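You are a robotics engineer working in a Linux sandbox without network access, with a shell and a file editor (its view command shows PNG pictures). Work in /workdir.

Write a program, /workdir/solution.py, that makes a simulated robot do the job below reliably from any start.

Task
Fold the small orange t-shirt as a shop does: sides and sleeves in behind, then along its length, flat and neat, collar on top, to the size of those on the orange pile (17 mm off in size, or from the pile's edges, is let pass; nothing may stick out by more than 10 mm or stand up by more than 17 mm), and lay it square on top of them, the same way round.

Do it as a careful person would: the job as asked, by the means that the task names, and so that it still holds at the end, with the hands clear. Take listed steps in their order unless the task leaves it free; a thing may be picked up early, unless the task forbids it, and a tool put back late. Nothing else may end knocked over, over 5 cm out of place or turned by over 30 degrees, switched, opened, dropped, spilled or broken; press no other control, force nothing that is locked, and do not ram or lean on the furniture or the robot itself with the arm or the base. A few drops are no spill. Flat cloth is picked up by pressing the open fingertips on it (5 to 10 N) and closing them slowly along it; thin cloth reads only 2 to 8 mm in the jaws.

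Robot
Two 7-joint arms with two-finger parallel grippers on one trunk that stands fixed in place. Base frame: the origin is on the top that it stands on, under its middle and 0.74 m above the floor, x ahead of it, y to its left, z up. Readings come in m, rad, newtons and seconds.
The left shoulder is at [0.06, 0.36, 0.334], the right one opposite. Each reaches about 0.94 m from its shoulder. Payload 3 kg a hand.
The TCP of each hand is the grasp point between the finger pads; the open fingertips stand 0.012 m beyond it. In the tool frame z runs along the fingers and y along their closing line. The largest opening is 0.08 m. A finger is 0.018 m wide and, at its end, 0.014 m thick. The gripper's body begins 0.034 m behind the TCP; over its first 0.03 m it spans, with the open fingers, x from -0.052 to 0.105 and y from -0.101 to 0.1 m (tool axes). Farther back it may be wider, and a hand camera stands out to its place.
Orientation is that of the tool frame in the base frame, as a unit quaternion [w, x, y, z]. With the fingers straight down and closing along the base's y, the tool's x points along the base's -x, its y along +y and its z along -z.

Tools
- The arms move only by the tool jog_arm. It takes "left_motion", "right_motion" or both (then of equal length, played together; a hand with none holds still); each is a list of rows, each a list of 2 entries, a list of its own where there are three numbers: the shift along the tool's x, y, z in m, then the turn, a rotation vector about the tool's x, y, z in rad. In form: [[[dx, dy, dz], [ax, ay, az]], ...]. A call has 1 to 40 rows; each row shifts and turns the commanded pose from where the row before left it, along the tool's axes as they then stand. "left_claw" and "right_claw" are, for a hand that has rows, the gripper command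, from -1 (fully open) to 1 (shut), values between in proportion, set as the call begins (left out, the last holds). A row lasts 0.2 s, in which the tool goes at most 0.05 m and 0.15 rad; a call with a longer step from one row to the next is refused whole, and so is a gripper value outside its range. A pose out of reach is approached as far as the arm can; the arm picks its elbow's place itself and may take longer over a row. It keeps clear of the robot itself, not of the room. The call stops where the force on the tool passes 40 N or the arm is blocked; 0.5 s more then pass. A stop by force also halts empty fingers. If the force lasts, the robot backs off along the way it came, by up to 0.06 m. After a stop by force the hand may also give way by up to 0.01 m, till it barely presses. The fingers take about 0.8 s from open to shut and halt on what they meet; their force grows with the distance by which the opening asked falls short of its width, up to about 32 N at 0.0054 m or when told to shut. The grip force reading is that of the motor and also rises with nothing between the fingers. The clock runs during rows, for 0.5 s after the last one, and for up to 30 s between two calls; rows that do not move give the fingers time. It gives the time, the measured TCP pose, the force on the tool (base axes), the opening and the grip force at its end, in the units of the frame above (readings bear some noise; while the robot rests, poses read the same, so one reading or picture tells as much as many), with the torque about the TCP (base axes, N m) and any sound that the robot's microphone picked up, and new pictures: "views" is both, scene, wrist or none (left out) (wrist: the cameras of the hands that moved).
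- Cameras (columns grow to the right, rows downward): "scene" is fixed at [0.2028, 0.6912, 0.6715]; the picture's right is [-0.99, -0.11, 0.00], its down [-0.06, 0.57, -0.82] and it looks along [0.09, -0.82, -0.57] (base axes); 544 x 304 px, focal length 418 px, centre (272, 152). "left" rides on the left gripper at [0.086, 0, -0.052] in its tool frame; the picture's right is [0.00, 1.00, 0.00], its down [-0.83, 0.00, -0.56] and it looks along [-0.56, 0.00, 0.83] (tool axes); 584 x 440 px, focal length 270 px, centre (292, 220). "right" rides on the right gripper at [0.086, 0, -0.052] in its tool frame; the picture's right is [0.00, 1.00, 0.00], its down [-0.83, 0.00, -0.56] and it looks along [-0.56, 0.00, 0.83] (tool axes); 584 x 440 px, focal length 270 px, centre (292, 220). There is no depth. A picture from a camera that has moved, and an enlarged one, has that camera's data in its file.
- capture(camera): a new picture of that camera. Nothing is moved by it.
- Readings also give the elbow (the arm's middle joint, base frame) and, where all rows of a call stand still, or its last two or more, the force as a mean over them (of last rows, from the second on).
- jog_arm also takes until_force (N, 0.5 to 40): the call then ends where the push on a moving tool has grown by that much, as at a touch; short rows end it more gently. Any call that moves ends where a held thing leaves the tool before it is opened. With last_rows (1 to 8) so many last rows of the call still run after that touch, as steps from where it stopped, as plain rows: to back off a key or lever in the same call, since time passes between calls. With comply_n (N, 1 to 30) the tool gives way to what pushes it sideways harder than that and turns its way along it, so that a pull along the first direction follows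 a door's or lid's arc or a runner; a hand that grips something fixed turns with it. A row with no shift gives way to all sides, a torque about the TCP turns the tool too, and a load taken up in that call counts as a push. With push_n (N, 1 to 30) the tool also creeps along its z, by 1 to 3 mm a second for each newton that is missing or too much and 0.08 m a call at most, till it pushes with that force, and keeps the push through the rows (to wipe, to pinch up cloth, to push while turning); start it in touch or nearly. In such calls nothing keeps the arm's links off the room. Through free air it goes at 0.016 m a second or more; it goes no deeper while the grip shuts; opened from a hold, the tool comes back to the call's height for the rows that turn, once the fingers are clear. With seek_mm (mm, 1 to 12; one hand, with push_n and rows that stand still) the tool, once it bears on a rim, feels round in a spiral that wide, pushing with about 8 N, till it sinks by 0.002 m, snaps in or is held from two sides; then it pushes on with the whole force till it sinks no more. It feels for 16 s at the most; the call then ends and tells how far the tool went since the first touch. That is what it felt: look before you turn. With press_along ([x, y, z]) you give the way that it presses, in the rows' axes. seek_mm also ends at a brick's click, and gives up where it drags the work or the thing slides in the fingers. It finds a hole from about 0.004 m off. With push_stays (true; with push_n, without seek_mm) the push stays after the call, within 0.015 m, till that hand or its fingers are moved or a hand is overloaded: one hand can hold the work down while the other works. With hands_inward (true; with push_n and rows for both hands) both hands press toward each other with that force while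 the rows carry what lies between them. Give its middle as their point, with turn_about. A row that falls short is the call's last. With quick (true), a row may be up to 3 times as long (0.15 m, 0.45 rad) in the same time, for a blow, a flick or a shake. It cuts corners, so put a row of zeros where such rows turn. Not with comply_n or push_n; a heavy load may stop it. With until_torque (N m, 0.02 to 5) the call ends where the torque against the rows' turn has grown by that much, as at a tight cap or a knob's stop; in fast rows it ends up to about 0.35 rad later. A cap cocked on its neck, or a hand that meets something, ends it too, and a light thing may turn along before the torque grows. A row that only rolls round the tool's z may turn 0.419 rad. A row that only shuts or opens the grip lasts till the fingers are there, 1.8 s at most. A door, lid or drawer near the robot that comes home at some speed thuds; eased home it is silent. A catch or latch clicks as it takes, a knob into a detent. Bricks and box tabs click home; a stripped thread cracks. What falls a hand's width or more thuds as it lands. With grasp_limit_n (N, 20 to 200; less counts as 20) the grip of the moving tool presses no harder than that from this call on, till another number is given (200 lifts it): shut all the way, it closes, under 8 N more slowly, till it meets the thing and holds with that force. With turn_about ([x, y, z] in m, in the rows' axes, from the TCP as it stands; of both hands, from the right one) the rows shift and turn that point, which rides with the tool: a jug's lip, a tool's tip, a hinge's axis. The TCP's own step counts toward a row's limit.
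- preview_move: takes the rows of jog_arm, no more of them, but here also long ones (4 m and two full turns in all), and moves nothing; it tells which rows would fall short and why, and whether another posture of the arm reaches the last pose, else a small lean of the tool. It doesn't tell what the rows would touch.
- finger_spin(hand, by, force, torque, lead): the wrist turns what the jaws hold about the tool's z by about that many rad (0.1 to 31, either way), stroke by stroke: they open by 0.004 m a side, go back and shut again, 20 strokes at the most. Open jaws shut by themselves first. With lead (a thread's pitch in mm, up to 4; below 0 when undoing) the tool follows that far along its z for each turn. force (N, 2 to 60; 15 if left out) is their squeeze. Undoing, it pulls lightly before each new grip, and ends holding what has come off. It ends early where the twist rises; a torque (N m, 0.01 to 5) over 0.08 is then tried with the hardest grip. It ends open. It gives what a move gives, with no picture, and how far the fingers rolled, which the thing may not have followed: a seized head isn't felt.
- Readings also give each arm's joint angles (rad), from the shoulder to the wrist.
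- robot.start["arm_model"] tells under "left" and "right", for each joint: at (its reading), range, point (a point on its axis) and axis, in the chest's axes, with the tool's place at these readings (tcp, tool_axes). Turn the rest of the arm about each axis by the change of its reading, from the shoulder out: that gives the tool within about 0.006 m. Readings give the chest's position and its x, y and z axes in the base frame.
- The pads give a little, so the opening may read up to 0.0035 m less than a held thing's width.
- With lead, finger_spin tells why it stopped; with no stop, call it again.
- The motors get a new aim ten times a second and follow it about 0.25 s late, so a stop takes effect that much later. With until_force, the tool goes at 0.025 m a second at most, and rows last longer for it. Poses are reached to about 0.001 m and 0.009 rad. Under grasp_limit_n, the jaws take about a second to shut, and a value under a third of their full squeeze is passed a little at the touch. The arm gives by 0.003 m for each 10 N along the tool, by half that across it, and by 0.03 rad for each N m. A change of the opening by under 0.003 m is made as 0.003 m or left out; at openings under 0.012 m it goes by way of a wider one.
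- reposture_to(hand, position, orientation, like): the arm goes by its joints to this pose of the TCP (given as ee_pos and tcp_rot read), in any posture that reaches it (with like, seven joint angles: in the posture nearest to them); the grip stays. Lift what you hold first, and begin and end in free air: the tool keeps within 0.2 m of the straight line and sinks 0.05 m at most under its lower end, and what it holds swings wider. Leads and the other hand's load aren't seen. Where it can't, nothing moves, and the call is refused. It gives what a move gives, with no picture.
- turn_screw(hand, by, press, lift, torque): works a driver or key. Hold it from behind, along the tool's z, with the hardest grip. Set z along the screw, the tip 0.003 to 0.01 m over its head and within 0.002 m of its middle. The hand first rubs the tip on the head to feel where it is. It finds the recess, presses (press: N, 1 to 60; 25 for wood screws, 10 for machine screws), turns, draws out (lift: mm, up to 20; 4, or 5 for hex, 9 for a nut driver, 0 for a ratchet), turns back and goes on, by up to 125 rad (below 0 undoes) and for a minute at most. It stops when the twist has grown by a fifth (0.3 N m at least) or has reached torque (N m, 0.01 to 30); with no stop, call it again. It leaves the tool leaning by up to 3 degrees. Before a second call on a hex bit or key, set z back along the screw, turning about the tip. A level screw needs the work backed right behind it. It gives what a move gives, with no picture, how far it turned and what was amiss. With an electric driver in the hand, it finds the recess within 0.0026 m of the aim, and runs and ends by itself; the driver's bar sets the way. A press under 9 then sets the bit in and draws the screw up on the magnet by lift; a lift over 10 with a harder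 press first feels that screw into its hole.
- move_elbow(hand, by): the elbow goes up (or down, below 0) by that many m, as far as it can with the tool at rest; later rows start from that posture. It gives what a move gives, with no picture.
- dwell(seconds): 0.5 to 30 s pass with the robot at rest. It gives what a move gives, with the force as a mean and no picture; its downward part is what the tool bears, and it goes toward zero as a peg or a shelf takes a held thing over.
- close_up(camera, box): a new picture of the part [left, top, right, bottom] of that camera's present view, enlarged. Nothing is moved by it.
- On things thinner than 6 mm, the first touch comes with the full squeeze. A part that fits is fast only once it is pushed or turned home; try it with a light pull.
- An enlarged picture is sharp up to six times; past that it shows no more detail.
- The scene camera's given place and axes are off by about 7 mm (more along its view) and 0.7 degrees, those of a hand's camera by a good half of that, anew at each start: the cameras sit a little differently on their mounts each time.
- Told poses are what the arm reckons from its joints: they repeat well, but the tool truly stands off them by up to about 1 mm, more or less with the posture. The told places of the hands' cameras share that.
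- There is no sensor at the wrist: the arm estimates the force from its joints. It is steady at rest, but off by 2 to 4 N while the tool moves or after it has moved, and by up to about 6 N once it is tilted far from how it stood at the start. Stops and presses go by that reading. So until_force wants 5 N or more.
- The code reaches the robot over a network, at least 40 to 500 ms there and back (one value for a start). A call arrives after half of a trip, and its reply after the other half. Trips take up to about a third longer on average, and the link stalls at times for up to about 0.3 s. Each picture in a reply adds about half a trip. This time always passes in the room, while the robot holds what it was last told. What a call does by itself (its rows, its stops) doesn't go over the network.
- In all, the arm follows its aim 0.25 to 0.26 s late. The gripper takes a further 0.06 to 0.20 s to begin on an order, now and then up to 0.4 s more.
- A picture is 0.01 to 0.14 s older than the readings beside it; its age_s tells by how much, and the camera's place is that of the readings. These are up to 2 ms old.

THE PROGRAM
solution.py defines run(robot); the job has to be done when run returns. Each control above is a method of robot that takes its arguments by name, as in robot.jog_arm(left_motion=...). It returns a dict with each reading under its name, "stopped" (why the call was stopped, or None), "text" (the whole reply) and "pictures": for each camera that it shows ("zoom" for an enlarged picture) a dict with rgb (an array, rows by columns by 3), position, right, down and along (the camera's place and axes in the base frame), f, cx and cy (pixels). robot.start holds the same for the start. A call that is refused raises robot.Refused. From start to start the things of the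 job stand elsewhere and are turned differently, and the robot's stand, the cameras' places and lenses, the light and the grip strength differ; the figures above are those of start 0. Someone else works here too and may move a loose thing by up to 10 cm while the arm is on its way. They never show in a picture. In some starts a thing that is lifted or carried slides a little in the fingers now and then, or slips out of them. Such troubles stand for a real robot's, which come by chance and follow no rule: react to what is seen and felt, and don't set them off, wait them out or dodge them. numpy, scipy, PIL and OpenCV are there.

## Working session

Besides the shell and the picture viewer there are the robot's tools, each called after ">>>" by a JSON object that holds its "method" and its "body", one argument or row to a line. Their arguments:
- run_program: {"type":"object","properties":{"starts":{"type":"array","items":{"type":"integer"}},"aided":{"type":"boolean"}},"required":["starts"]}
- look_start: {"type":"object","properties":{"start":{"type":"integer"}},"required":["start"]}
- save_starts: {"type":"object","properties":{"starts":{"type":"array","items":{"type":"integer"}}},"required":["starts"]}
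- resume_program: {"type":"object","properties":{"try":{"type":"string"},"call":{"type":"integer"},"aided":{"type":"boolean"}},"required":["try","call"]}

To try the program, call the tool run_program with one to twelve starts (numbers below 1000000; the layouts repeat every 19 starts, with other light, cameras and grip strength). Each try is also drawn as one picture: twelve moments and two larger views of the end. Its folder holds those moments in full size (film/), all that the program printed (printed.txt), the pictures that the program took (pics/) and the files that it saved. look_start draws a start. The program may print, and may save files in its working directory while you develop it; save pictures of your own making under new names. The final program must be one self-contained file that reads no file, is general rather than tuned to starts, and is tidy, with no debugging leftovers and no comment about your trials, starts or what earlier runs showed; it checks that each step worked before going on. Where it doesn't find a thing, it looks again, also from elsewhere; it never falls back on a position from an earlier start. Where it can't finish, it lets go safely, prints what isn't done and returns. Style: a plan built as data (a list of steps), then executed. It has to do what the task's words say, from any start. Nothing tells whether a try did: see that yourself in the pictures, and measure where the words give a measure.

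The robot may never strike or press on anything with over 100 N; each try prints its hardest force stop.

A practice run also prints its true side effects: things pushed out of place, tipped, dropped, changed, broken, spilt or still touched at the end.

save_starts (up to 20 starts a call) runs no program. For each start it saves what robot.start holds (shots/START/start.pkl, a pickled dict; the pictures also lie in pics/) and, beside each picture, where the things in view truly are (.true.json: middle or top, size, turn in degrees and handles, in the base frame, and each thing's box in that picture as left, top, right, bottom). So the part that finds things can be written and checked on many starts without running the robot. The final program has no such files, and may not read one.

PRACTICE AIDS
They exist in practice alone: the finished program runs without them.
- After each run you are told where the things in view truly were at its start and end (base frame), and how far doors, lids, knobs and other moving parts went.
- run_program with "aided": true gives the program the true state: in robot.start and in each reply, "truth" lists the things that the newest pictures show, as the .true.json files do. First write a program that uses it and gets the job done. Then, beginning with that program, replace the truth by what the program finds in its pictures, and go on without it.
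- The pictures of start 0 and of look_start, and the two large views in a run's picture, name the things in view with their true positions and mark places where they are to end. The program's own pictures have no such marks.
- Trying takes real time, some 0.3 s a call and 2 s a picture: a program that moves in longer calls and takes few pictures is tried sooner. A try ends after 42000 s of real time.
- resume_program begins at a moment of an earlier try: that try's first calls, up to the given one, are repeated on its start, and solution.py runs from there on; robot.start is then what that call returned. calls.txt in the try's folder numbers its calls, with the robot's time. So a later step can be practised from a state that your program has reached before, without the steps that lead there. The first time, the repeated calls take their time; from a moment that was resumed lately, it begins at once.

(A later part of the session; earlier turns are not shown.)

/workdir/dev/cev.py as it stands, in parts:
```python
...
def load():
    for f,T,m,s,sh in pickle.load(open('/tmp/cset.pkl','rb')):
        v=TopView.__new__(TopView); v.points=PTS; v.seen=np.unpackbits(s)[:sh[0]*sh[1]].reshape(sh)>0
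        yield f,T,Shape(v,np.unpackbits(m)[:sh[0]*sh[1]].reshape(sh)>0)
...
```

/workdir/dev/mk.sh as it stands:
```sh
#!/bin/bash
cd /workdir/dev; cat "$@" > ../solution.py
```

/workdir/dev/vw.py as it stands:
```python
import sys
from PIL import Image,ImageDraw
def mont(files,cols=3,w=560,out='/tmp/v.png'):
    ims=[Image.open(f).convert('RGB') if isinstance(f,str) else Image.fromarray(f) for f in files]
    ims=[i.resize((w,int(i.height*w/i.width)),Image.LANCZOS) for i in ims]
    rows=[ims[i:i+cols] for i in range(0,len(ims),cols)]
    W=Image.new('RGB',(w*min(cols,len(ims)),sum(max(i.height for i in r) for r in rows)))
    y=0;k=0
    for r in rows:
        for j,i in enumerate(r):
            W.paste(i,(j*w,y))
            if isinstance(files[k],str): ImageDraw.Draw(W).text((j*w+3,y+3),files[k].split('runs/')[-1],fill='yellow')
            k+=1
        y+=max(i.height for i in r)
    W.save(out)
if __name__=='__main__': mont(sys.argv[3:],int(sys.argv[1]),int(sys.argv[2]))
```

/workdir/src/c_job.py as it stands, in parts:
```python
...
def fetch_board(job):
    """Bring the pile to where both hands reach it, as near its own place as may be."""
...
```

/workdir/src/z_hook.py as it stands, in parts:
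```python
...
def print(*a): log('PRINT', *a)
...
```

```bash
cd /workdir; sed -n 381,716p src/c_job.py; cat src/z_hook.py src/t_batch.py src/mk.sh dev/sm.sh
```

```text
    shirt = job.see_shirt(LEFT, job.site.at(0.2, -0.06), 0.3, 0.48, -90)
    job.flat = flat = read_flat(job, shirt)
    hem, sleeve = flat.frame.at(*flat.hem_corner), flat.frame.at(*flat.sleeve_tip)
    if not 0.22 < span(sleeve - hem) < 0.39 or min(hem[1], sleeve[1]) < job.table_edge - 0.025:
        raise Setback("the shirt has not opened out")
    if flat.fault and job.layings >= MOST_LAYINGS:
        raise Setback(flat.fault)
    return shirt


def pinch_side(job, shoulder=None):
    """Pinch the free side: with the left hand at the hem's corner, with the right at the sleeve's tip or the shoulder."""
    frame, _, hem_corner, sleeve_tip, _ = job.flat
    place, yaw = (frame.at(*sleeve_tip + (-0.006, 0.008)), 180) if shoulder is None else (shoulder, 0)
    grips = {LEFT: (job.on_table(frame.at(*hem_corner + (HEM_GRIP, 0.007)), 0.008), facing(frame.angle + 180)),
             RIGHT: (job.on_table(place, 0.008), facing(frame.angle + yaw))}
    job.rig.approach({hand: (place + 0.12 * UP, rotation) for hand, (place, rotation) in grips.items()})
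    job.rig.pinch(grips)


def take_shoulder(job):
    """Pinch the hem's corner, and the shoulder where the free side is to be folded.

    Where the collar has turned in, the shirt is taken by the sleeve instead and laid flat once more.
    """
    shirt = see_flat(job)
    frame, length, _, sleeve_tip, fault = job.flat
    if not fault:
        return take_free_side
    if length < LENGTH - 0.027:
        pinch_side(job)
        return lay_flat
    pinch_side(job, shirt.round_from(frame.at(*sleeve_tip), -SHOULDER_IN) - 0.014 * frame.along)


def lay_folded(job):
    """Hang the shirt taut by that side and lay it on its other face, with the side folded on top."""
    rig, site, edge = job.rig, job.site, job.half_strip

    def station(hem, shoulder, along=0.392):
        """By each hand's place across the fold's line, its height and its lean."""
        return {hand: (site.at(along, edge + across, z), leaning(facing(site.angle + yaw), -site.across, lean))
                for hand, along, yaw, (across, z, lean) in ((LEFT, HEM_GRIP, -180, hem), (RIGHT, along, 0, shoulder))}

    lift = [((-0.22, 0.14, 0), (-0.2, 0.12, 0), 0.375), ((-0.2, 0.34, 0), (-0.2, 0.3, 0)),
            ((-0.3, 0.45, 0), (-0.3, 0.41, 0)), ((-0.47, 0.45, 0), (-0.47, 0.41, 0))]
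    sweep = [((-0.47, 0.43, 0), (-0.47, 0.39, 0)), ((-0.40, 0.39, 0), (-0.41, 0.35, 0)),
             ((-0.255, 0.29, 0), (-0.28, 0.26, 8)), ((-0.115, 0.185, 0), (-0.15, 0.16, 18)),
             ((-0.025, 0.115, 0), (-0.06, 0.085, 22)), ((0.008, 0.082, 0), (-0.018, 0.05, 22)),
             ((0.013, 0.05, 0), (-0.004, 0.034, 22)), ((-0.007, 0.045, 3), (-0.004, 0.03, 22)),
             ((-0.05, 0.033, 6), (-0.009, 0.024, 22), 0.39), ((-0.06, 0.024, 8), (-0.012, 0.022, 22), 0.388)]
    rig.follow([station(*row) for row in lift], step=0.04, rest=4)
    rig.follow([station(*row) for row in sweep], step=0.03)
    rig.release({LEFT: -0.02 * site.across, RIGHT: 0.012 * site.along})
    job.layings += 1


def take_free_side(job):
    """Check that the shirt lies flat and face down, and pinch the hem's corner and the sleeve of the other side."""
    see_flat(job)
    if job.flat.fault:
        return take_shoulder
    pinch_side(job)


def fold_second_side(job):
    """Draw the shirt to the table's edge by the held side, then fold that side over."""
    rig, site = job.rig, job.strip_site
    upright, paths = facing(site.angle - 180), {}
    for hand, along, lean, height, tuck in ((LEFT, HEM_GRIP, 15, 0.028, 0.009), (RIGHT, SLEEVE_GRIP, 30, 0.042, 0.008)):
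        across = job.flat.frame.local(rig.position(hand))[1]
        line = job.half_strip - FOLD_ROUND - tuck
        radius = -across - (BITE - 0.007) - line
        paths[hand] = [(level(rig.position(hand), 0.025), None), (site.at(along, -line - radius, 0.025), upright)]
        for part in np.linspace(0, 1, 7)[1:]:
            z = 0.02 + 0.8 * radius * np.sin(np.pi * part) + (height - 0.02) * part
            paths[hand].append((site.at(along, -line - radius * np.cos(np.pi * part), z),
                                leaning(upright, site.across, lean * part)))
    rig.move(paths, step=0.028)
    rig.release({hand: 0.022 * site.across for hand in HANDS})


def read_strip(shirt, guess, length):
    """Frame (at the end nearer the pile), length and width of the shirt with both sides in."""
    begin, _ = shirt.ends(guess, 0.04)
    left, right = (shirt.edge(guess, side, begin + 0.03, begin + length - 0.05) for side in (-1, 1))
    slope, offset = (left.slope + right.slope) / 2, (left.offset + right.offset) / 2
    frame = Frame(guess.at(begin, offset + slope * begin), guess.angle - np.degrees(np.arctan(slope)))
    begin, end = shirt.ends(frame, 0.06)
    width = right.offset - left.offset + (right.slope - left.slope) * length / 2
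    return Frame(frame.at(begin, 0), frame.angle), end - begin, width


def fold_hem_up(job):
    """With both hands, fold the hem over toward the collar to the length of the pile."""
    rig = job.rig
    job.park(RIGHT)
    shirt = job.see_shirt(LEFT, job.strip_site.at(0.2, 0), 0.26, 0.42, -90, z=0.01)
    frame, length, width = read_strip(shirt, job.strip_site, LENGTH)
    if not -0.025 < width - 2 * job.half_strip < 0.02:
        raise Setback(f"the sides are folded to a width of {width:.3f} m")
    rig.approach(abreast(frame, 0.012, 0.13, 0.11, -6))
    rig.pinch(abreast(frame, 0.012, 0.002, HALF_GRIP, -6), opening=0.048)
    drawn, end = Frame(frame.at(-0.08, 0), frame.angle), length - 0.042
    rig.follow([abreast(frame, 0.012, 0.032, HALF_GRIP), abreast(drawn, 0.012, 0.032, HALF_GRIP)]
               + [abreast(drawn, end / 2 * (1 - np.cos(np.pi * part)), 0.028 + 0.12 * np.sin(np.pi * part) + 0.014 * part,
                          HALF_GRIP, lean=4 + 6 * part) for part in np.linspace(0, 1, 9)[1:]], step=0.032)
    rig.release({hand: 0.035 * frame.along for hand in HANDS})
    job.packet = Frame(drawn.at(length / 2, 0), frame.angle)
    job.park(RIGHT)


def see_packet(job, yaw):
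    """Frame (at its fold) of the folded shirt on the mat."""
    shirt = job.see_shirt(LEFT, job.packet.at(0.11, 0), 0.19, 0.32, yaw, z=0.015)
    frame, length, width = read_strip(shirt, job.packet, job.pile.length)
    if not -0.035 < length - job.pile.length < 0.02 or not -0.028 < width - job.pile.width < 0.02:
        raise Setback(f"the folded shirt measures {length:.3f} by {width:.3f} m")
    return frame


def turn_packet(job):
    """Press the spread fingers on the folded shirt and turn it, so that its fold points as the pile's collars do."""
    rig, frame, half = job.rig, see_packet(job, -90), 0.071
    start, goal = Frame(frame.at(0.098, 0), frame.angle - 90), Frame(point(0.275, -0.22), 186)
    rig.approach(abreast(start, 0, 0.115, 0.11))
    rig.follow([abreast(start, 0, z, half) for z in (0.075, 0.037)], step=0.02)
    rig.press(HANDS, 6)
    heights = {hand: rig.position(hand)[2] for hand in HANDS}
    stations = [abreast(start.toward(goal, part), 0, 0, half) for part in np.linspace(0, 1, 13)[1:]]
    rig.follow([{hand: (level(place, heights[hand]), rotation) for hand, (place, rotation) in poses.items()}
                for poses in stations], step=0.015, push_n=6)
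    rig.shift({LEFT: [0.04 * UP, 0.1 * UP], RIGHT: [0.04 * UP, 0.1 * UP - 0.07 * goal.across]})
    job.packet = Frame(goal.turned(90).at(-0.098, 0), 270)
    job.park(RIGHT)


def fetch_board(job):
    """Bring the pile to where both hands reach it, as near its own place as may be."""
    for _ in range(3):
        frame = job.see_pile().frame
        goal = np.clip(frame.origin[0] - job.pushed * frame.across[0], *PILE_X)
        if abs(frame.origin[0] - goal) < 0.02:
            return
        push_board(job, (goal - frame.origin[0]) / frame.across[0])
    raise Setback("the pile did not come within reach")


def take_fold(job):
    """Pinch the fold near both its ends."""
    rig, frame = job.rig, see_packet(job, 0).turned(180)
    opening = FOLD_BITE + 0.017
    rig.approach(abreast(frame, 0, 0.14, HALF_GRIP + 0.03, 7))
    rig.pinch(abreast(frame, opening / 2 - FOLD_BITE, 0.006, HALF_GRIP, 7), opening)
    job.packet = frame.turned(180)


def lay_on_pile(job):
    """Hang the shirt by its fold and sweep it onto the pile, collar first, so that it turns face up."""
    rig, frame, pile = job.rig, job.packet.turned(180), job.pile.frame
    end = FOLD_BITE + 0.004 - job.pile.length / 2
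    lift = [(0.025, 0.07), (0.06, 0.14), (0.11, 0.21), (0.13, 0.26)]
    sweep = [(0.216, 0.263), (0.173, 0.239), (0.111, 0.2), (0.058, 0.152), (0.02, 0.114), (0.0, 0.09)]
    rig.follow([abreast(frame, -back, z, HALF_GRIP) for back, z in lift]
               + [abreast(Frame(frame.at(-0.1, 0.07), frame.angle), 0, 0.3, HALF_GRIP, lean=4),
                  abreast(pile, end + sweep[0][0], 0.305, HALF_GRIP, lean=11)], step=0.035, rest=4)
    job.on_pile, job.tidyings = True, 0
    rig.follow([abreast(pile, end + ahead, z, HALF_GRIP, lean=11) for ahead, z in sweep], step=0.02)
    rig.release({hand: -(FOLD_BITE + 0.007) * pile.along for hand in HANDS}, opening=0.034)
    rig.shift({RIGHT: [point(-0.15, -0.1)]})
    job.park(RIGHT)


def see_laid(job):
    frame = job.pile.frame
    return find_laid([job.rig.look(LEFT, frame.at(0, 0.045 * side), 0.26, 0.36, frame.angle - 90) for side in (-1, 1)], job.pile)


def tuck_in(job, side, along):
    """Push what sticks out at one side of the pile in with the flanks of the fingers."""
    rig, frame = job.rig, job.pile.frame
    hand, other = (LEFT, RIGHT)[::side]
    out = side * frame.across
    end = frame.at(np.clip(along, -0.07, 0.07), side * (job.pile.width / 2 + 0.009), PILE_TOP + 0.002)
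    job.park(other)
    rig.travel(hand, end + 0.045 * out + 0.1 * UP, facing(bearing(-out)))
    rig.move({hand: [(end + 0.045 * out, None)]}, opening=0.03)
    rig.move({hand: [(end, None)]}, step=0.01)
    rig.shift({hand: [0.02 * out, 0.02 * out + 0.12 * UP]})
    rig.shift({hand: [0 * UP]}, opening=0.08)
    job.park(RIGHT)


def pat_down(job, summit):
    """Press what stands up flat with the fingertips."""
    rig = job.rig
    rig.travel(LEFT, summit + 0.1 * UP, facing(job.pile.frame.angle - 180))
    rig.move({LEFT: [(summit + 0.02 * UP, None)]}, opening=0.014)
    rig.press([LEFT], 6)
    rig.shift({LEFT: [0.12 * UP]}, step=0.02)
    rig.shift({LEFT: [0 * UP]}, opening=0.08)


def take_off(job):
    """Lift the shirt off the pile again with the right hand."""
    rig, place = job.rig, job.pile.frame.at(0.07, -0.06, 0.075)
    rotation = facing(bearing(place - rig.shoulder(RIGHT)))
    job.park(LEFT)
    rig.travel(RIGHT, place + 0.1 * UP, rotation)
    rig.pinch({RIGHT: (place, rotation)})
    rig.move({RIGHT: [(level(place, 0.3), rotation), (level(place - point(0.1, 0), 0.55), rotation)]})
    job.on_pile, job.by_cuff, job.drawings = False, False, 0


def check_pile(job):
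    """Compare the shirt with the pile under it and tidy it; where that won't do, it is to be folded anew."""
    if not job.on_pile:
        return pick_up
    laid = see_laid(job)
    overhangs = np.array([laid.ends, [overhang for _, overhang in laid.sides]])
    job.neat = laid.face_up and -0.017 < overhangs.min() and overhangs.max() < 0.013 and np.abs(overhangs.sum(1)).max() < 0.017
    bulges = [(side, along) for side, (along, overhang) in zip((-1, 1), laid.sides) if overhang > 0.008]
    if laid.face_up and job.tidyings < 2 and (bulges or laid.summit[2] > HIGHEST):
        job.tidyings += 1
        for side, along in bulges:
            tuck_in(job, side, along)
        if not bulges:
            pat_down(job, laid.summit)
        return check_pile
    if not job.neat and job.rig.now["time_s"] < PATIENCE - 600:
        take_off(job)
        return hang_up


def return_board(job):
    for _ in range(3):
        if abs(job.pushed) < 0.038:
            break
        job.see_pile()
        push_board(job, -job.pushed)
    if abs(job.pushed) > 0.045:
        raise Setback("the board is not back in its place")
    job.park(LEFT)


PLAN = [
    Step("find the mat and the pile", survey, survey),
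    Step("align the hands' cameras", align_cameras, align_cameras),
    Step("bring the shirt within reach", bring_into_reach, bring_into_reach),
    Step("pick it up by a sleeve", pick_up, bring_into_reach),
    Step("hang it up", hang_up, pick_up),
    Step("slide the pile out of the way", make_room, pick_up),
    Step("find its lowest corner", see_hanging, pick_up),
    Step("draw the shirt out", draw_out, pick_up),
    Step("take the corner of its hem", take_hem_corner, pick_up),
    Step("lay it down doubled", lay_doubled, pick_up),
    Step("take the other sleeve", take_other_sleeve, pick_up),
    Step("lay it flat and fold one side in", lay_flat, pick_up),
    Step("take it by the hem and the shoulder", take_shoulder, pick_up),
    Step("lay it face down with that side folded in", lay_folded, pick_up),
    Step("take the other side", take_free_side, pick_up),
    Step("fold the other side in", fold_second_side, pick_up),
    Step("fold it along its length", fold_hem_up, pick_up),
    Step("turn the folded shirt", turn_packet, pick_up),
    Step("bring the pile within reach", fetch_board, fetch_board),
    Step("take the folded shirt by its fold", take_fold, pick_up),
    Step("lay it on the pile", lay_on_pile, check_pile),
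    Step("check that it lies square", check_pile, check_pile),
    Step("slide the pile back", return_board, return_board),
]


def withdraw(job, hand):
    """Open a hand, raise it and take it out of the way, as far as each of these can be done."""
    rig = job.rig
    rig.holding.discard(hand)
    with suppress(Setback):
        rig.reopen([hand], max(rig.now[hand + "_grip_width"], 0.036))
    with suppress(Setback):
        rig.shift({hand: [max(0.2 - rig.position(hand)[2], 0) * UP]})
    with suppress(Setback):
        rig.shift({hand: [0 * UP]}, opening=0.08)
    with suppress(Setback):
        job.park(hand)


def let_go(job):
    """Put down whatever is held in the middle of the table and take the hands away."""
    rig = job.rig
    spots = {LEFT: point(0.42, -0.1, 0.05), RIGHT: point(0.13, -0.26, 0.05)}
    for hand in HANDS:
        if hand not in rig.holding:
            withdraw(job, hand)
    held = sorted(rig.holding)
    if held:
        job.on_pile = False
        try:
            rig.move({hand: [(level(spots[hand], max(rig.position(hand)[2], 0.2)), None), (spots[hand], None)]
                      for hand in held})
        except Setback:
            with suppress(Setback):
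                rig.approach({hand: (level(spots[hand], 0.12), facing(0)) for hand in sorted(rig.holding)})
        with suppress(Setback):
            rig.release({hand: 0 * UP for hand in held}, opening=0.05)
    for hand in held:
        withdraw(job, hand)


def give_up(job, steps):
    let_go(job)
    try:
        return_board(job)
        steps = [step for step in steps if step.action is not return_board]
    except Setback:
        let_go(job)
    print("Not done:", "; ".join(step.name for step in steps))


def run(robot):
    job = Job(robot)
    actions = [step.action for step in PLAN]
    index, misses, setbacks = 0, 0, 0
    while index < len(PLAN):
        step = PLAN[index]
        try:
            back_to, misses = step.action(job), 0
        except Setback as setback:
            print(f"Could not {step.name}: {setback}.")
            back_to, misses, setbacks = step.action, misses + 1, setbacks + 1
            if misses == MOST_MISSES or not isinstance(setback, Miss):
                let_go(job)
                back_to, misses = step.again_from, 0
            if setbacks > MOST_SETBACKS or job.rig.now["time_s"] > PATIENCE:
                return give_up(job, PLAN[index:])
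        index = index + 1 if back_to is None else actions.index(back_to)
    print("The shirt lies folded on the pile." if job.neat else "Not done: the shirt does not lie square on the pile.")


# ================================================================ DEVELOPMENT HOOK
import pickle, time, traceback, builtins
np.set_printoptions(precision=3, suppress=True, linewidth=200)
DBG = dict(n=0, calls=0, step='', t0=time.time())
def log(*a):
    with open('log.txt', 'a') as f: builtins.print(*a, file=f)
def print(*a): log('PRINT', *a)
def _truth(rig):
    t = rig.now.get('truth') or []
    return t['things'] if isinstance(t, dict) else t
def _shirt(rig):
    for x in _truth(rig):
        if x['name'].startswith('small'):
            return 'open %.2f top %.3f corners %s' % (x['lies_open'], x['top_z'], str(np.array(x['own_corners'] + [x['neck']]) @ rig.axes).replace('\n', ''))
_call = Rig.call
def call(self, tool, **a):
    r = _call(self, tool, **a); DBG['calls'] += 1
    with open('poses.txt', 'a') as f: builtins.print(DBG['calls'], DBG['step'], tool, *[x for h in HANDS for x in (h[0].upper(), self.position(h), np.array(self.now[h + '_joint angles']).round(2), 'w', self.now[h + '_grip_width'], 'F', np.array(self.now[h + '_wrist_force']))], file=f)
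    notes = [l for l in r['text'].split('\n') if 'out of reach' in l or 'stopped' in l]
    if tool == 'move_elbow': log('   elbow', DBG['calls'], np.array(self.now[a['hand'] + '_joint angles']).round(2))
    if notes: log('   note', DBG['calls'], tool, notes)
    if tool == 'jog_arm' and ('push_n' in a and any(k.endswith('claw') for k in a) or 'until_force' in a):
        log('   touch', DBG['calls'], *[(h[0], self.position(h), self.now[h + '_grip_width'], self.now[h + '_wrist_force']) for h in HANDS if h + '_motion' in a], 'gap %.3f' % span(self.position(LEFT) - self.position(RIGHT)))
    if tool == 'close_up':
        DBG['n'] += 1; name = '%02d_%s' % (DBG['n'], DBG['step'])
        pickle.dump(dict(pic=r['pictures']['zoom'], truth=r.get('truth'), axes=self.axes, hands={h: self.position(h) for h in HANDS}), open(name + '.pkl', 'wb'))
        log('   pic', name, _shirt(self))
    return r
Rig.call = call
_stand = Rig.stand_on
def stand_on(self, grips, opening):
    _stand(self, grips, opening); log('   pinch', {h[0]: (p, round(wrap(yaw_of(R))), 'z%.4f' % self.position(h)[2]) for h, (p, R) in grips.items()})
Rig.stand_on = stand_on
_read_flat = read_flat
def read_flat(job, shirt):
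    f = _read_flat(job, shirt); log('   flat', f.frame.origin, round(f.frame.angle, 1), f.hem_corner, f.sleeve_tip, 'len %.3f' % np.diff(shirt.ends(f.frame, 0.06))[0], 'seam', np.array(shirt.edge(f.frame, -1, 0.05, 0.18)), f.fault); return f
_read_strip = read_strip
def read_strip(*a):
    f = _read_strip(*a); log('   strip', f[0].origin, round(f[0].angle, 1), np.array(f[1:])); return f
_find_laid = find_laid
def find_laid(pictures, pile):
    f = _find_laid(pictures, pile); log('   laid', f.ends, np.array(f.sides).ravel(), 'summit', np.array(pile.frame.local(f.summit)), f.summit[2].round(3), 'up', f.face_up, 'pile', pile.frame.origin, round(pile.frame.angle), np.array(pile[1:3])); return f
_find_lowest = find_lowest
def find_lowest(pictures, hand):
    f = _find_lowest(pictures, hand); log('   lowest', f - hand, round(bearing(f - hand))); return f
_see_corner = see_corner
def see_corner(job, hand, *a):
    f = _see_corner(job, hand, *a); log('   corner', f.tip, round(bearing(f.way)), 'angle', round(f.angle), 'cuff', f.is_cuff, 'span %.3f' % span(f.tip - job.rig.position(HANDS[hand == LEFT])), 'yaw', round(job.drawing_yaw)); return f
_shift_between = shift_between
def shift_between(*a):
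    f = _shift_between(*a); log('   shift', f); return f
def snap(job, name, cam='scene', box=None):
    DBG['n'] += 1; rig = job.rig
    r = _call(rig, 'capture', camera=cam) if box is None else _call(rig, 'close_up', camera=cam, box=box); DBG['calls'] += 1
    pickle.dump(dict(pic=next(iter(r['pictures'].values())), truth=r.get('truth'), axes=rig.axes), open('%02d_%s.pkl' % (DBG['n'], name), 'wb')); log('   snap', name, _shirt(rig))
def side_view(job):
    R = facing(20, 35); cam = level(job.pile.frame.origin, 0.16) - 0.27 * heading(20)
    try: job.park(LEFT); job.rig.travel(RIGHT, cam - R @ Rig.CAMERA, R); snap(job, 'side', RIGHT, [120, 90, 464, 350]); job.park(RIGHT)
    except Setback as e: log('   side view failed', e)
def _state(job):
    def enc(v):
        if isinstance(v, Picture): return None
        if isinstance(v, Frame): return ('Frame', v.origin.tolist(), v.angle)
        if isinstance(v, tuple) and hasattr(v, '_fields'): return (type(v).__name__,) + tuple(enc(x) for x in v)
        return v.tolist() if isinstance(v, (np.ndarray, np.generic)) else v
    return {**{k: enc(v) for k, v in vars(job).items() if k != 'rig'}, 'holding': sorted(job.rig.holding), 'cam': {h: e.tolist() for h, e in job.rig.camera_error.items()}}
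def _wrap(fn):
    def go(job):
        DBG['step'] = fn.__name__; rig = job.rig
        if RESUME and not DBG.get('resumed'):
            if fn.__name__ != RESUME[1]: return None
            DBG['resumed'] = True; DBG['calls'] = RESUME[0]
            def dec(v):
                if isinstance(v, tuple) and v[0] == 'Frame': return Frame(v[1], v[2])
                if isinstance(v, tuple): return globals()[v[0]](*(list(map(dec, v[1:])) + [None])[:len(globals()[v[0]]._fields)])
                return np.array(v) if isinstance(v, list) else v
            st = dict(RESUME[2]); rig.holding = set(st.pop('holding')); rig.camera_error.update({h: np.array(e) for h, e in st.pop('cam', {}).items()})
            for k, v in st.items(): setattr(job, k, dec(v))
        log('STEP', fn.__name__, 'call', DBG['calls'], 't=%.0f' % rig.now['time_s'], 'real %.0f' % (time.time() - DBG['t0']), *[(h[0], rig.now[h + '_grip_width']) for h in sorted(rig.holding)])
        with open('states.txt', 'a') as f: builtins.print(DBG['calls'], fn.__name__, _state(job), file=f)
        if fn.__name__ in STOP_AT or time.time() - DBG['t0'] > REAL_LIMIT or (rig.now['time_s'] > SIM_LIMIT and fn.__name__ in ('pick_up', 'hang_up', 'take_shoulder')): raise StopIteration
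        if fn.__name__ == 'return_board' and job.packet is not None: side_view(job)
        return fn(job)
    go.__name__ = fn.__name__
    return go
STOP_AT, REAL_LIMIT, SIM_LIMIT, RESUME = (), 1e9, 1e9, None
_W = {s.action: _wrap(s.action) for s in PLAN}
for _f, _g in _W.items(): globals()[_f.__name__] = _g
PLAN = [Step(s.name, _W[s.action], _W[s.again_from]) for s in PLAN]
_run = run
def run(robot):
    if RESUME: robot.start['arm_model'] = AM
    try: _run(robot)
    except StopIteration: log('STOPPED')
    except Exception: log(traceback.format_exc()); raise
    log('END real %.0f' % (time.time() - DBG['t0']))

_let_go = let_go
def let_go(job):
    snap(job, 'fail')
    if job.rig.now['time_s'] > 330: raise StopIteration
    _let_go(job)
def take_off(job):
    side_view(job); raise StopIteration
_see_laid = see_laid
def see_laid(job):
    if job.tidyings == 0:
        side_view(job)
        R = facing(-90, 40); cam = level(job.pile.frame.origin, 0.15) - 0.25 * heading(-90)
        try: job.rig.travel(LEFT, cam - R @ Rig.CAMERA, R); snap(job, 'end', LEFT, [120, 90, 464, 350])
        except Setback as e: log('   end view failed', e)
    return _see_laid(job)
SIM_LIMIT = 380
#!/bin/bash
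cd /workdir/src; cat a_core.py b_vision.py c_job.py "$@" > ../solution.py
#!/bin/bash
for d in /workdir/runs/$1_start*; do echo "## ${d##*start}"; grep -h "PRINT\|flat \|strip\|lowest\|STOPPED\|laid\|STEP lay_on\|snap side\|END\|force on\|Error" $d/log.txt | sed 's/  */ /g; s/corners.*//; s/pile \[.*//; s/\[ /[/g; s/ \]/]/g; s/flat \[[^]]*\]/flat/; s/strip \[[^]]*\]/strip/' | awk '!(/^ flat/ && p ~ /^ flat/ && $NF==q && 0){print} {p=$0;q=$NF}' | cut -c1-${2:-170}; done
```

```bash
cd /workdir; for d in runs/051_start*; do echo "## ${d##*start}"; grep -h "pic .*\(take_free_side\|fold_hem_up\|turn_packet\|take_fold\|check_pile\)\|laid\|strip" $d/log.txt | sed 's/corners.*//; s/  */ /g' | cut -c1-170; done; ls runs/051_start85; cat dev/e18.py
```

```text
## 78
 pic 14_take_free_side open 0.73 top 0.034 
 pic 15_fold_hem_up open 0.49 top 0.035 
 strip [ 0.478 -0.277 0. ] 178.4 [0.416 0.162]
 pic 16_turn_packet open 0.25 top 0.042 
 strip [ 0.349 -0.263 0. ] 182.4 [0.203 0.163]
## 79
 pic 16_take_free_side open 0.74 top 0.028 
 pic 17_fold_hem_up open 0.47 top 0.031 
 strip [ 0.482 -0.271 0. ] 179.5 [0.431 0.168]
 pic 18_turn_packet open 0.26 top 0.043 
 strip [ 0.35 -0.275 0. ] 179.6 [0.217 0.172]
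 pic 22_take_fold open 0.26 top 0.034 
 strip [ 0.267 -0.12 0. ] 275.1 [0.222 0.172]
 pic 25_check_pile open 0.26 top 0.088 
 pic 26_check_pile open 0.26 top 0.088 
 laid [ 0. -0.004] [0.064 0.003 0.067 0.01 ] summit [0.012 0.064] 0.091 up True pile [ 0.58 -0.271 0. ] 87 [0.23 0.189]
 pic 27_check_pile open 0.26 top 0.088 
 pic 28_check_pile open 0.26 top 0.088 
 laid [ 0. -0.004] [0.064 0.003 0.068 0.01 ] summit [0.026 0.06 ] 0.09 up True pile [ 0.58 -0.271 0. ] 87 [0.23 0.189]
 pic 29_check_pile open 0.26 top 0.088 
 pic 30_check_pile open 0.26 top 0.088 
 laid [ 0. -0.004] [0.063 0.005 0.067 0.01 ] summit [0.03 0.062] 0.09 up True pile [ 0.58 -0.271 0. ] 87 [0.23 0.189]
## 80
 pic 16_take_free_side open 0.76 top 0.028 
 pic 17_fold_hem_up open 0.48 top 0.030 
 strip [ 0.482 -0.276 0. ] 180.0 [0.429 0.164]
 pic 18_turn_packet open 0.25 top 0.040 
 strip [ 0.353 -0.277 0. ] 181.2 [0.217 0.163]
 pic 22_take_fold open 0.25 top 0.035 
 strip [ 0.267 -0.126 0. ] 274.8 [0.214 0.166]
 pic 25_check_pile open 0.25 top 0.083 
 pic 26_check_pile open 0.25 top 0.083 
 laid [ 0.009 -0. ] [ 0.066 0.005 0.002 -0.005] summit [-0.018 0.046] 0.082 up True pile [ 0.591 -0.187 0. ] 119 [0.226 0.186]
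 pic 27_check_pile open 0.25 top 0.083 
 pic 28_check_pile open 0.25 top 0.083 
 laid [ 0.009 -0. ] [ 0.066 0.005 -0.004 -0.005] summit [-0.016 0.052] 0.083 up True pile [ 0.591 -0.187 0. ] 119 [0.226 0.186]
 pic 29_check_pile open 0.25 top 0.083 
 pic 30_check_pile open 0.25 top 0.083 
 laid [0.009 0. ] [ 0.068 0.005 0. -0.005] summit [-0.018 0.052] 0.083 up True pile [ 0.591 -0.187 0. ] 119 [0.226 0.186]
## 82
## 84
 pic 16_take_free_side open 0.74 top 0.030 
 pic 17_fold_hem_up open 0.49 top 0.038 
 strip [ 0.488 -0.277 0. ] 178.9 [0.432 0.169]
 pic 18_turn_packet open 0.26 top 0.038 
 strip [ 0.353 -0.259 0. ] 181.3 [0.228 0.185]
 pic 22_take_fold open 0.27 top 0.035 
 strip [ 0.263 -0.124 0. ] 275.5 [0.224 0.185]
 pic 25_check_pile open 0.27 top 0.081 
 pic 26_check_pile open 0.27 top 0.081 
 laid [ 0.006 -0.009] [0.021 0.002 0.011 0.003] summit [-0.074 0.014] 0.086 up True pile [ 0.551 -0.192 0. ] 104 [0.227 0.188]
 pic 27_check_pile open 0.27 top 0.081 
 pic 28_check_pile open 0.27 top 0.081 
 laid [ 0.006 -0.009] [0.019 0.002 0.011 0.003] summit [-0.074 0.012] 0.086 up True pile [ 0.551 -0.192 0. ] 104 [0.227 0.188]
 pic 29_check_pile open 0.27 top 0.081 
 pic 30_check_pile open 0.27 top 0.081 
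 laid [ 0.006 -0.009] [0.023 0.002 0.01 0.003] summit [-0.084 0.008] 0.087 up True pile [ 0.551 -0.192 0. ] 104 [0.227 0.188]
## 85
 pic 19_take_free_side open 0.76 top 0.027 
 pic 20_fold_hem_up open 0.48 top 0.043 
 strip [ 0.496 -0.271 0. ] 179.7 [0.433 0.163]
 pic 21_turn_packet open 0.25 top 0.044 
 strip [ 0.366 -0.278 0. ] 178.1 [0.216 0.16 ]
 pic 25_take_fold open 0.25 top 0.039 
 strip [ 0.266 -0.123 0. ] 274.7 [0.213 0.165]
 pic 28_check_pile open 0.29 top 0.086 
 pic 29_check_pile open 0.29 top 0.086 
 laid [-0.002 0.004] [0.062 0.019 0.059 0.014] summit [-0.072 -0.05 ] 0.085 up True pile [ 0.593 -0.23 0. ] 123 [0.226 0.185]
 pic 30_check_pile open 0.29 top 0.086 
 pic 31_check_pile open 0.29 top 0.086 
 laid [-0. -0.001] [0.052 0.017 0.057 0.014] summit [-0.082 -0.042] 0.087 up True pile [ 0.593 -0.23 0. ] 123 [0.226 0.185]
 pic 32_check_pile open 0.29 top 0.086 
 pic 33_check_pile open 0.29 top 0.086 
 laid [ 0.005 -0.006] [0.044 0.016 0.054 0.013] summit [-0.082 -0.04 ] 0.086 up True pile [ 0.593 -0.23 0. ] 123 [0.226 0.185]
## 86
 pic 16_take_free_side open 0.77 top 0.022 
 pic 17_fold_hem_up open 0.49 top 0.036 
 strip [ 0.486 -0.275 0. ] 178.8 [0.427 0.167]
 pic 18_turn_packet open 0.25 top 0.037 
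 strip [ 0.356 -0.267 0. ] 180.7 [0.212 0.164]
 pic 22_take_fold open 0.25 top 0.034 
 strip [ 0.272 -0.12 0. ] 271.9 [0.212 0.164]
 pic 25_check_pile open 0.26 top 0.086 
 pic 26_check_pile open 0.26 top 0.086 
 laid [0. 0.001] [ 0.005 -0.003 0.008 -0.002] summit [-0.022 0.046] 0.084 up True pile [ 0.592 -0.256 0. ] 87 [0.223 0.185]
 pic 27_check_pile open 0.26 top 0.086 
 pic 28_check_pile open 0.26 top 0.086 
 laid [0. 0.001] [-0.004 -0.003 0.009 -0.001] summit [-0.02 0.044] 0.083 up True pile [ 0.592 -0.256 0. ] 87 [0.223 0.185]
 pic 29_check_pile open 0.26 top 0.086 
 pic 30_check_pile open 0.26 top 0.086 
 laid [0.001 0.001] [-0.002 -0.003 0.008 -0.002] summit [-0.02 0.042] 0.084 up True pile [ 0.592 -0.256 0. ] 87 [0.223 0.185]
## 87
 pic 14_take_free_side open 0.67 top 0.031 
 pic 15_fold_hem_up open 0.47 top 0.058 
 strip [ 0.468 -0.287 0. ] 177.2 [0.417 0.166]
 pic 16_turn_packet open 0.26 top 0.045 
 strip [ 0.345 -0.283 0. ] 176.2 [0.214 0.178]
 pic 20_take_fold open 0.27 top 0.040 
 strip [ 0.268 -0.124 0. ] 272.9 [0.211 0.181]
 pic 23_check_pile open 0.29 top 0.084 
 pic 24_check_pile open 0.29 top 0.084 
 laid [0.01 0.006] [-0. 0.002 0.031 0.01 ] summit [-0.062 0.06 ] 0.082 up True pile [ 0.593 -0.218 0. ] 108 [0.225 0.185]
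 pic 25_check_pile open 0.29 top 0.084 
 pic 26_check_pile open 0.29 top 0.084 
 laid [0.011 0.005] [0.02 0.004 0.026 0.006] summit [-0.056 0.06 ] 0.082 up True pile [ 0.593 -0.218 0. ] 108 [0.225 0.185]
 pic 27_check_pile open 0.29 top 0.084 
 pic 28_check_pile open 0.29 top 0.084 
 laid [0.011 0.004] [0.022 0.004 0.028 0.007] summit [-0.054 0.062] 0.082 up True pile [ 0.593 -0.218 0. ] 108 [0.225 0.185]
## 90
 pic 16_take_free_side open 0.76 top 0.029 
 pic 17_fold_hem_up open 0.47 top 0.042 
 strip [ 0.494 -0.232 0. ] 180.0 [0.427 0.16 ]
 pic 18_turn_packet open 0.24 top 0.035 
 strip [ 0.364 -0.235 0. ] 179.9 [0.213 0.165]
 pic 22_take_fold open 0.25 top 0.032 
 strip [ 0.269 -0.121 0. ] 272.6 [0.214 0.167]
 pic 25_check_pile open 0.26 top 0.086 
 pic 26_check_pile open 0.26 top 0.086 
 laid [-0.003 0.002] [0.063 0.001 0.056 0.001] summit [0.036 0.06 ] 0.084 up True pile [ 0.569 -0.162 0. ] 110 [0.224 0.186]
 pic 27_check_pile open 0.26 top 0.086 
 pic 28_check_pile open 0.26 top 0.086 
 laid [-0.003 0.002] [0.061 0.001 0.057 0.001] summit [ 0.082 -0.044] 0.085 up True pile [ 0.569 -0.162 0. ] 110 [0.224 0.186]
 pic 29_check_pile open 0.26 top 0.086 
 pic 30_check_pile open 0.26 top 0.086 
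 laid [-0.003 0. ] [0.06 0.002 0.057 0.002] summit [ 0.078 -0.048] 0.082 up True pile [ 0.569 -0.162 0. ] 110 [0.224 0.186]
## 91
 pic 16_take_free_side open 0.75 top 0.029 
 pic 17_fold_hem_up open 0.46 top 0.037 
 strip [ 0.487 -0.227 0. ] 179.4 [0.418 0.148]
 pic 18_turn_packet open 0.23 top 0.042 
 strip [ 0.352 -0.228 0. ] 180.7 [0.205 0.152]
 pic 22_take_fold open 0.24 top 0.040 
 strip [ 0.27 -0.118 0. ] 271.8 [0.208 0.152]
 pic 25_check_pile open 0.26 top 0.084 
 pic 26_check_pile open 0.26 top 0.084 
 laid [-0.002 -0.008] [ 0.082 0.011 0.042 -0. ] summit [-0.084 0. ] 0.072 up True pile [ 0.592 -0.143 0. ] 117 [0.216 0.177]
 pic 27_check_pile open 0.26 top 0.084 
 pic 28_check_pile open 0.26 top 0.084 
 laid [-0.002 -0.008] [0.082 0.008 0.045 0.002] summit [-0.078 -0.004] 0.072 up True pile [ 0.592 -0.143 0. ] 117 [0.216 0.177]
 pic 29_check_pile open 0.26 top 0.084 
 pic 30_check_pile open 0.26 top 0.084 
 laid [-0.001 -0.008] [0.081 0.008 0.045 0.002] summit [-0.076 0.004] 0.072 up True pile [ 0.592 -0.143 0. ] 117 [0.216 0.177]
## 92
 pic 16_take_free_side open 0.77 top 0.024 
 pic 17_fold_hem_up open 0.48 top 0.031 
 strip [ 0.476 -0.271 0. ] 180.0 [0.43 0.166]
 pic 18_turn_packet open 0.25 top 0.036 
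 strip [ 0.345 -0.27 0. ] 181.4 [0.219 0.167]
 pic 22_take_fold open 0.25 top 0.033 
 strip [ 0.267 -0.121 0. ] 274.8 [0.221 0.167]
 pic 25_check_pile open 0.27 top 0.083 
 pic 26_check_pile open 0.27 top 0.083 
 laid [-0.001 -0.004] [0.059 0.005 0.06 0.01 ] summit [-0.078 -0.04 ] 0.086 up True pile [ 0.592 -0.293 0. ] 93 [0.229 0.189]
 pic 27_check_pile open 0.27 top 0.083 
 pic 28_check_pile open 0.27 top 0.083 
 laid [-0.001 -0.004] [0.058 0.007 0.055 0.007] summit [-0.084 -0.048] 0.086 up True pile [ 0.592 -0.293 0. ] 93 [0.229 0.189]
 pic 29_check_pile open 0.27 top 0.083 
 pic 30_check_pile open 0.27 top 0.083 
 laid [-0.001 -0.005] [0.059 0.007 0.057 0.008] summit [-0.078 -0.04 ] 0.087 up True pile [ 0.592 -0.293 0. ] 93 [0.229 0.189]
## 94
 pic 16_take_free_side open 0.73 top 0.029 
 pic 17_fold_hem_up open 0.49 top 0.034 
 strip [ 0.435 -0.275 0. ] 178.0 [0.427 0.171]
 pic 18_turn_packet open 0.27 top 0.036 
 strip [ 0.303 -0.261 0. ] 178.9 [0.212 0.182]
 pic 22_take_fold open 0.27 top 0.033 
 strip [ 0.271 -0.124 0. ] 272.0 [0.213 0.182]
 pic 25_check_pile open 0.28 top 0.085 
 pic 26_check_pile open 0.28 top 0.085 
 laid [0.004 0.004] [0.048 0.009 0.02 0.008] summit [0.032 0.054] 0.078 up True pile [ 0.553 -0.142 0. ] 107 [0.225 0.185]
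 pic 27_check_pile open 0.28 top 0.085 
 pic 28_check_pile open 0.28 top 0.085 
 laid [0.004 0.004] [0.04 0.005 0.015 0.008] summit [-0.076 0.028] 0.082 up True pile [ 0.553 -0.142 0. ] 107 [0.225 0.185]
 pic 29_check_pile open 0.28 top 0.085 
 pic 30_check_pile open 0.28 top 0.085 
 laid [0.004 0.004] [0.041 0.005 0.019 0.007] summit [0.03 0.054] 0.081 up True pile [ 0.553 -0.142 0. ] 107 [0.225 0.185]
01_survey.pkl
02_align_cameras.pkl
03_align_cameras.pkl
04_align_cameras.pkl
05_align_cameras.pkl
06_bring_into_reach.pkl
07_pick_up.pkl
08_pick_up.pkl
09_make_room.pkl
10_make_room.pkl
11_see_hanging.pkl
12_see_hanging.pkl
13_take_hem_corner.pkl
14_see_hanging.pkl
15_see_hanging.pkl
16_take_hem_corner.pkl
17_take_other_sleeve.pkl
18_take_shoulder.pkl
19_take_free_side.pkl
20_fold_hem_up.pkl
21_turn_packet.pkl
22_fetch_board.pkl
23_fetch_board.pkl
24_fetch_board.pkl
25_take_fold.pkl
26_side.pkl
27_end.pkl
28_check_pile.pkl
29_check_pile.pkl
30_check_pile.pkl
31_check_pile.pkl
32_check_pile.pkl
33_check_pile.pkl
34_side.pkl
calls.txt
film
film.png
log.txt
pics
poses.txt
printed.txt
solution.py
states.txt
import sys; sys.path.insert(0,'/workdir/dev'); from e20 import *
from vw import mont
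ims=[]
for run in sys.argv[1:]:
    st=state(run,'check_pile'); pile=getpile(st); fs=sorted(glob.glob(f'runs/{run}/*check_pile.pkl'))
    for k in (0,len(fs)//2*2-2):
        pics,ds=zip(*[pic(f,st) for f in fs[k:k+2]]); view=find_top(pics,pile); h=view.points[...,2]; L=find_laid(pics,pile)
        t=ds[0]['truth'] or []; t=t['things'] if isinstance(t,dict) else t
        print(run,[x['top_z'] for x in t if x['name'].startswith('small')],L.ends,np.array(L.sides).ravel(),np.array(pile.frame.local(L.summit)),L.summit[2].round(3),'print %.2f'%view.print_share(view.seen),'median %.3f'%np.median(h))
        c=cv2.applyColorMap(np.clip((h-0.05)/0.05*255,0,255).astype(np.uint8),cv2.COLORMAP_JET)[...,::-1].copy()
        if k==0: ims+=[view.rgb[::-1].copy(),c[::-1].copy()]
mont(ims,6,220)
```

```bash
cd /workdir; cat dev/e20.py | head -40; cat dev/vw.py | head -30; python3 - <<'E'
import pickle,glob
d=pickle.load(open(sorted(glob.glob('runs/051_start91/*fetch_board.pkl'))[0],'rb'))
t=d['truth']; t=t['things'] if isinstance(t,dict) else t
for x in t: print(x)
print({k:v for k,v in d['pic'].items() if k!='rgb'}, d['pic']['rgb'].shape)
E
grep -h "shift" runs/051_start*/log.txt | paste - - ; tail -3 runs/051_start91/states.txt | cut -c1-1500
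```

```text
import sys,pickle,glob,re,numpy as np,cv2
G={}; exec(''.join(open('/workdir/src/'+f).read() for f in('a_core.py','b_vision.py','c_job.py')),G); globals().update(G)
np.set_printoptions(precision=3,suppress=True)
def state(run,step):
    st=[l for l in open(f'runs/{run}/states.txt') if l.split()[1]==step][0].strip().split(' ',2)[2].replace('np.float64','float').replace('np.float32','float'); return eval(st)
def pic(f,st,hand='left'):
    d=pickle.load(open(f,'rb')); P=Picture(d['pic'],d['axes'])
    R=P.basis@np.linalg.inv(np.array([[0,1,0],[-0.8265,0,-0.563],[-0.563,0,0.8265]]).T); P.position+=R@np.array(st['cam'][hand]); return P,d
def getpile(st): p=st['pile']; return Pile(Frame(p[1][1],p[1][2]),p[2],p[3],None)
if __name__=='__main__':
  for run in sys.argv[1:]:
    run=run.split('/')[-1]
    for f in sorted(glob.glob(f'runs/{run}/*take_free_side.pkl')+glob.glob(f'runs/{run}/*take_shoulder.pkl')):
        st=state(run,'take_shoulder'); P,d=pic(f,st)
        class J: pass
        J.site=Frame(st['site'][1],st['site'][2]); J.pile=getpile(st); J.half_strip=(J.pile.width-SPREAD)/2
        try:
            sh=find_shirt(P,J.pile,J.site.at(0.2,-0.06)); fl=read_flat(J,sh)
        except Setback as e: print(f,e); continue
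        al,ac=fl.frame.local(sh.view.points); chest=(al>0.13)&(al<0.31)&(abs(ac+0.01)<0.06)
        print(f[5:-4],'print %.4f'%sh.view.print_share(chest),'len %.3f'%np.diff(sh.ends(fl.frame,0.06))[0],np.array(sh.edge(fl.frame,-1,0.05,0.18)),fl.fault[:100])
import sys
from PIL import Image,ImageDraw
def mont(files,cols=3,w=560,out='/tmp/v.png'):
    ims=[Image.open(f).convert('RGB') if isinstance(f,str) else Image.fromarray(f) for f in files]
    ims=[i.resize((w,int(i.height*w/i.width)),Image.LANCZOS) for i in ims]
    rows=[ims[i:i+cols] for i in range(0,len(ims),cols)]
    W=Image.new('RGB',(w*min(cols,len(ims)),sum(max(i.height for i in r) for r in rows)))
    y=0;k=0
    for r in rows:
        for j,i in enumerate(r):
            W.paste(i,(j*w,y))
            if isinstance(files[k],str): ImageDraw.Draw(W).text((j*w+3,y+3),files[k].split('runs/')[-1],fill='yellow')
            k+=1
        y+=max(i.height for i in r)
    W.save(out)
if __name__=='__main__': mont(sys.argv[3:],int(sys.argv[1]),int(sys.argv[2]))
{'name': 'small orange t-shirt', 'centre': [0.34, 0.05, 0.013], 'corners': [[0.36, -0.085, 0.015], [0.482, 0.012, 0.015], [0.331, 0.164, 0.017], [0.224, 0.047, 0.011]], 'top_z': 0.04, 'own_corners': [[0.384, -0.061, 0.029], [0.414, -0.046, 0.002], [0.293, 0.0, 0.012], [0.364, 0.127, 0.014]], 'lies_open': 0.24, 'neck': [0.413, -0.009, 0.002]}
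{'name': 'folded orange t-shirt', 'centre': [0.568, 0.439, 0.037], 'size': [0.189, 0.229, 0.021], 'yaw': 67.0, 'tilt': 0, 'foot_top_z': [0.027, 0.048]}
{'name': 'folded orange t-shirt', 'centre': [0.557, 0.439, 0.016], 'size': [0.189, 0.229, 0.021], 'yaw': 65.0, 'tilt': 0, 'foot_top_z': [0.004, 0.028]}
{'name': 'shirt board', 'centre': [0.561, 0.437, 0.003], 'size': [0.23, 0.28, 0.006], 'yaw': 66.0, 'tilt': 0, 'foot_top_z': [0.0, 0.006]}
{'position': array([0.5675, 0.4365, 0.3385]), 'right': array([-0.9287,  0.371 ,  0.0016]), 'down': array([0.3642, 0.9108, 0.194 ]), 'along': array([ 0.0705,  0.1808, -0.981 ]), 'f': 439.3, 'cx': 292.8, 'cy': 304.7, 'age_s': 0.041} (440, 584, 3)
   shift [-0.004 -0.002]	   shift [ 0.    -0.006]
   shift [-0.008 -0.002]	   shift [ 0.002 -0.008]
   shift [0.01  0.008]	   shift [0.008 0.006]
   shift [0.006 0.   ]	   shift [-0.002  0.004]
   shift [-0.004  0.002]	   shift [-0.006  0.002]
   shift [-0.002  0.004]	   shift [0.    0.008]
   shift [-0.004  0.012]	   shift [ 0.    -0.004]
   shift [ 0.    -0.002]	   shift [0.014 0.   ]
   shift [0.006 0.   ]	   shift [-0.004 -0.01 ]
   shift [ 0.008 -0.004]	   shift [-0.004 -0.012]
   shift [-0.002 -0.006]	   shift [-0.006 -0.008]
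   shift [ 0.012 -0.002]	   shift [0.006 0.   ]
172 check_pile {'table_edge': -0.34599999999999975, 'clear_to': 0.58, 'site': ('Frame', [0.525230443547526, -0.12635477133888806, 0.0], 171), 'strip_site': ('Frame', [0.47, -0.24599999999999975, 0.0], 180), 'pile': ('Pile', ('Frame', [0.5924000144004822, -0.1428000032901764, 0.0], 116.56505012512207), 0.21645139157772064, 0.17709662020206451, None), 'pushed': -0.11089750032443482, 'lead': None, 'by_cuff': True, 'hang': 0.527327272727273, 'drawing_yaw': 49.23097413033098, 'drawings': 1, 'flat': ('Flat', ('Frame', [0.5117824765262129, -0.13578192118261392, 0.0], np.float64(166.6731195322146)), 0.42616068672220087, [0.016785389883310572, -0.17547939651763136], [0.3231498090750102, -0.22980365043189935], ''), 'layings': 2, 'packet': ('Frame', [0.27022254625696635, -0.118444335897936, 0.0], np.float64(631.8207894947811)), 'on_pile': True, 'tidyings': 1, 'neat': True, 'holding': [], 'cam': {'left': [0.0012984022109166675, 0.004241617209035197, 0.0005681996990009398], 'right': [0.005120126336767293, 0.0030138880992290258, 0.00216814580706221]}}
183 check_pile {'table_edge': -0.34599999999999975, 'clear_to': 0.58, 'site': ('Frame', [0.525230443547526, -0.12635477133888806, 0.0], 171), 'strip_site': ('Frame', [0.47, -0.24599999999999975, 0.0], 180), 'pile': ('Pile', ('Frame', [0.5924000144004822, -0.1428000032901764, 0.0], 116.56505012512207), 0.21645139157772064, 0.17709662020206451, None), 'pushed': -0.11089750032443482, 'lead': None, 'by_cuff': True, 'hang': 0.527327272727273, 'drawing_yaw': 49.23097413033098, 'drawings': 1, 'flat': ('Flat', ('Frame', [0.5117824765262129, -0.13578192118261392, 0.0], np.float64(166.6731195322146)), 0.42616068672220087, [0.016785389883310572, -0.17547939651763136], [0.3231498090750102, -0.22980365043189935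], ''), 'layings': 2, 'packet': ('Frame', [0.27022254625696635, -0.118444335897936, 0.0], np.float64(631.8207894947811)), 'on_pile': True, 'tidyings': 2, 'neat': True, 'holding': [], 'cam': {'left': [0.0012984022109166675, 0.004241617209035197, 0.0005681996990009398], 'right': [0.005120126336767293, 0.0030138880992290258, 0.00216814580706221]}}
187 return_board {'table_edge': -0.34599999999999975, 'clear_to': 0.58, 'site': ('Frame', [0.525230443547526, -0.12635477133888806, 0.0], 171), 'strip_site': ('Frame', [0.47, -0.24599999999999975, 0.0], 180), 'pile': ('Pile', ('Frame', [0.5924000144004822, -0.1428000032901764, 0.0], 116.56505012512207), 0.21645139157772064, 0.17709662020206451, None), 'pushed': -0.11089750032443482, 'lead': None, 'by_cuff': True, 'hang': 0.527327272727273, 'drawing_yaw': 49.23097413033098, 'drawings': 1, 'flat': ('Flat', ('Frame', [0.5117824765262129, -0.13578192118261392, 0.0], np.float64(166.6731195322146)), 0.42616068672220087, [0.016785389883310572, -0.17547939651763136], [0.3231498090750102, -0.22980365043189935], ''), 'layings': 2, 'packet': ('Frame', [0.27022254625696635, -0.118444335897936, 0.0], np.float64(631.8207894947811)), 'on_pile': True, 'tidyings': 2, 'neat': True, 'holding': [], 'cam': {'left': [0.0012984022109166675, 0.004241617209035197, 0.0005681996990009398], 'right': [0.005120126336767293, 0.0030138880992290258, 0.00216814580706221]}}
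```

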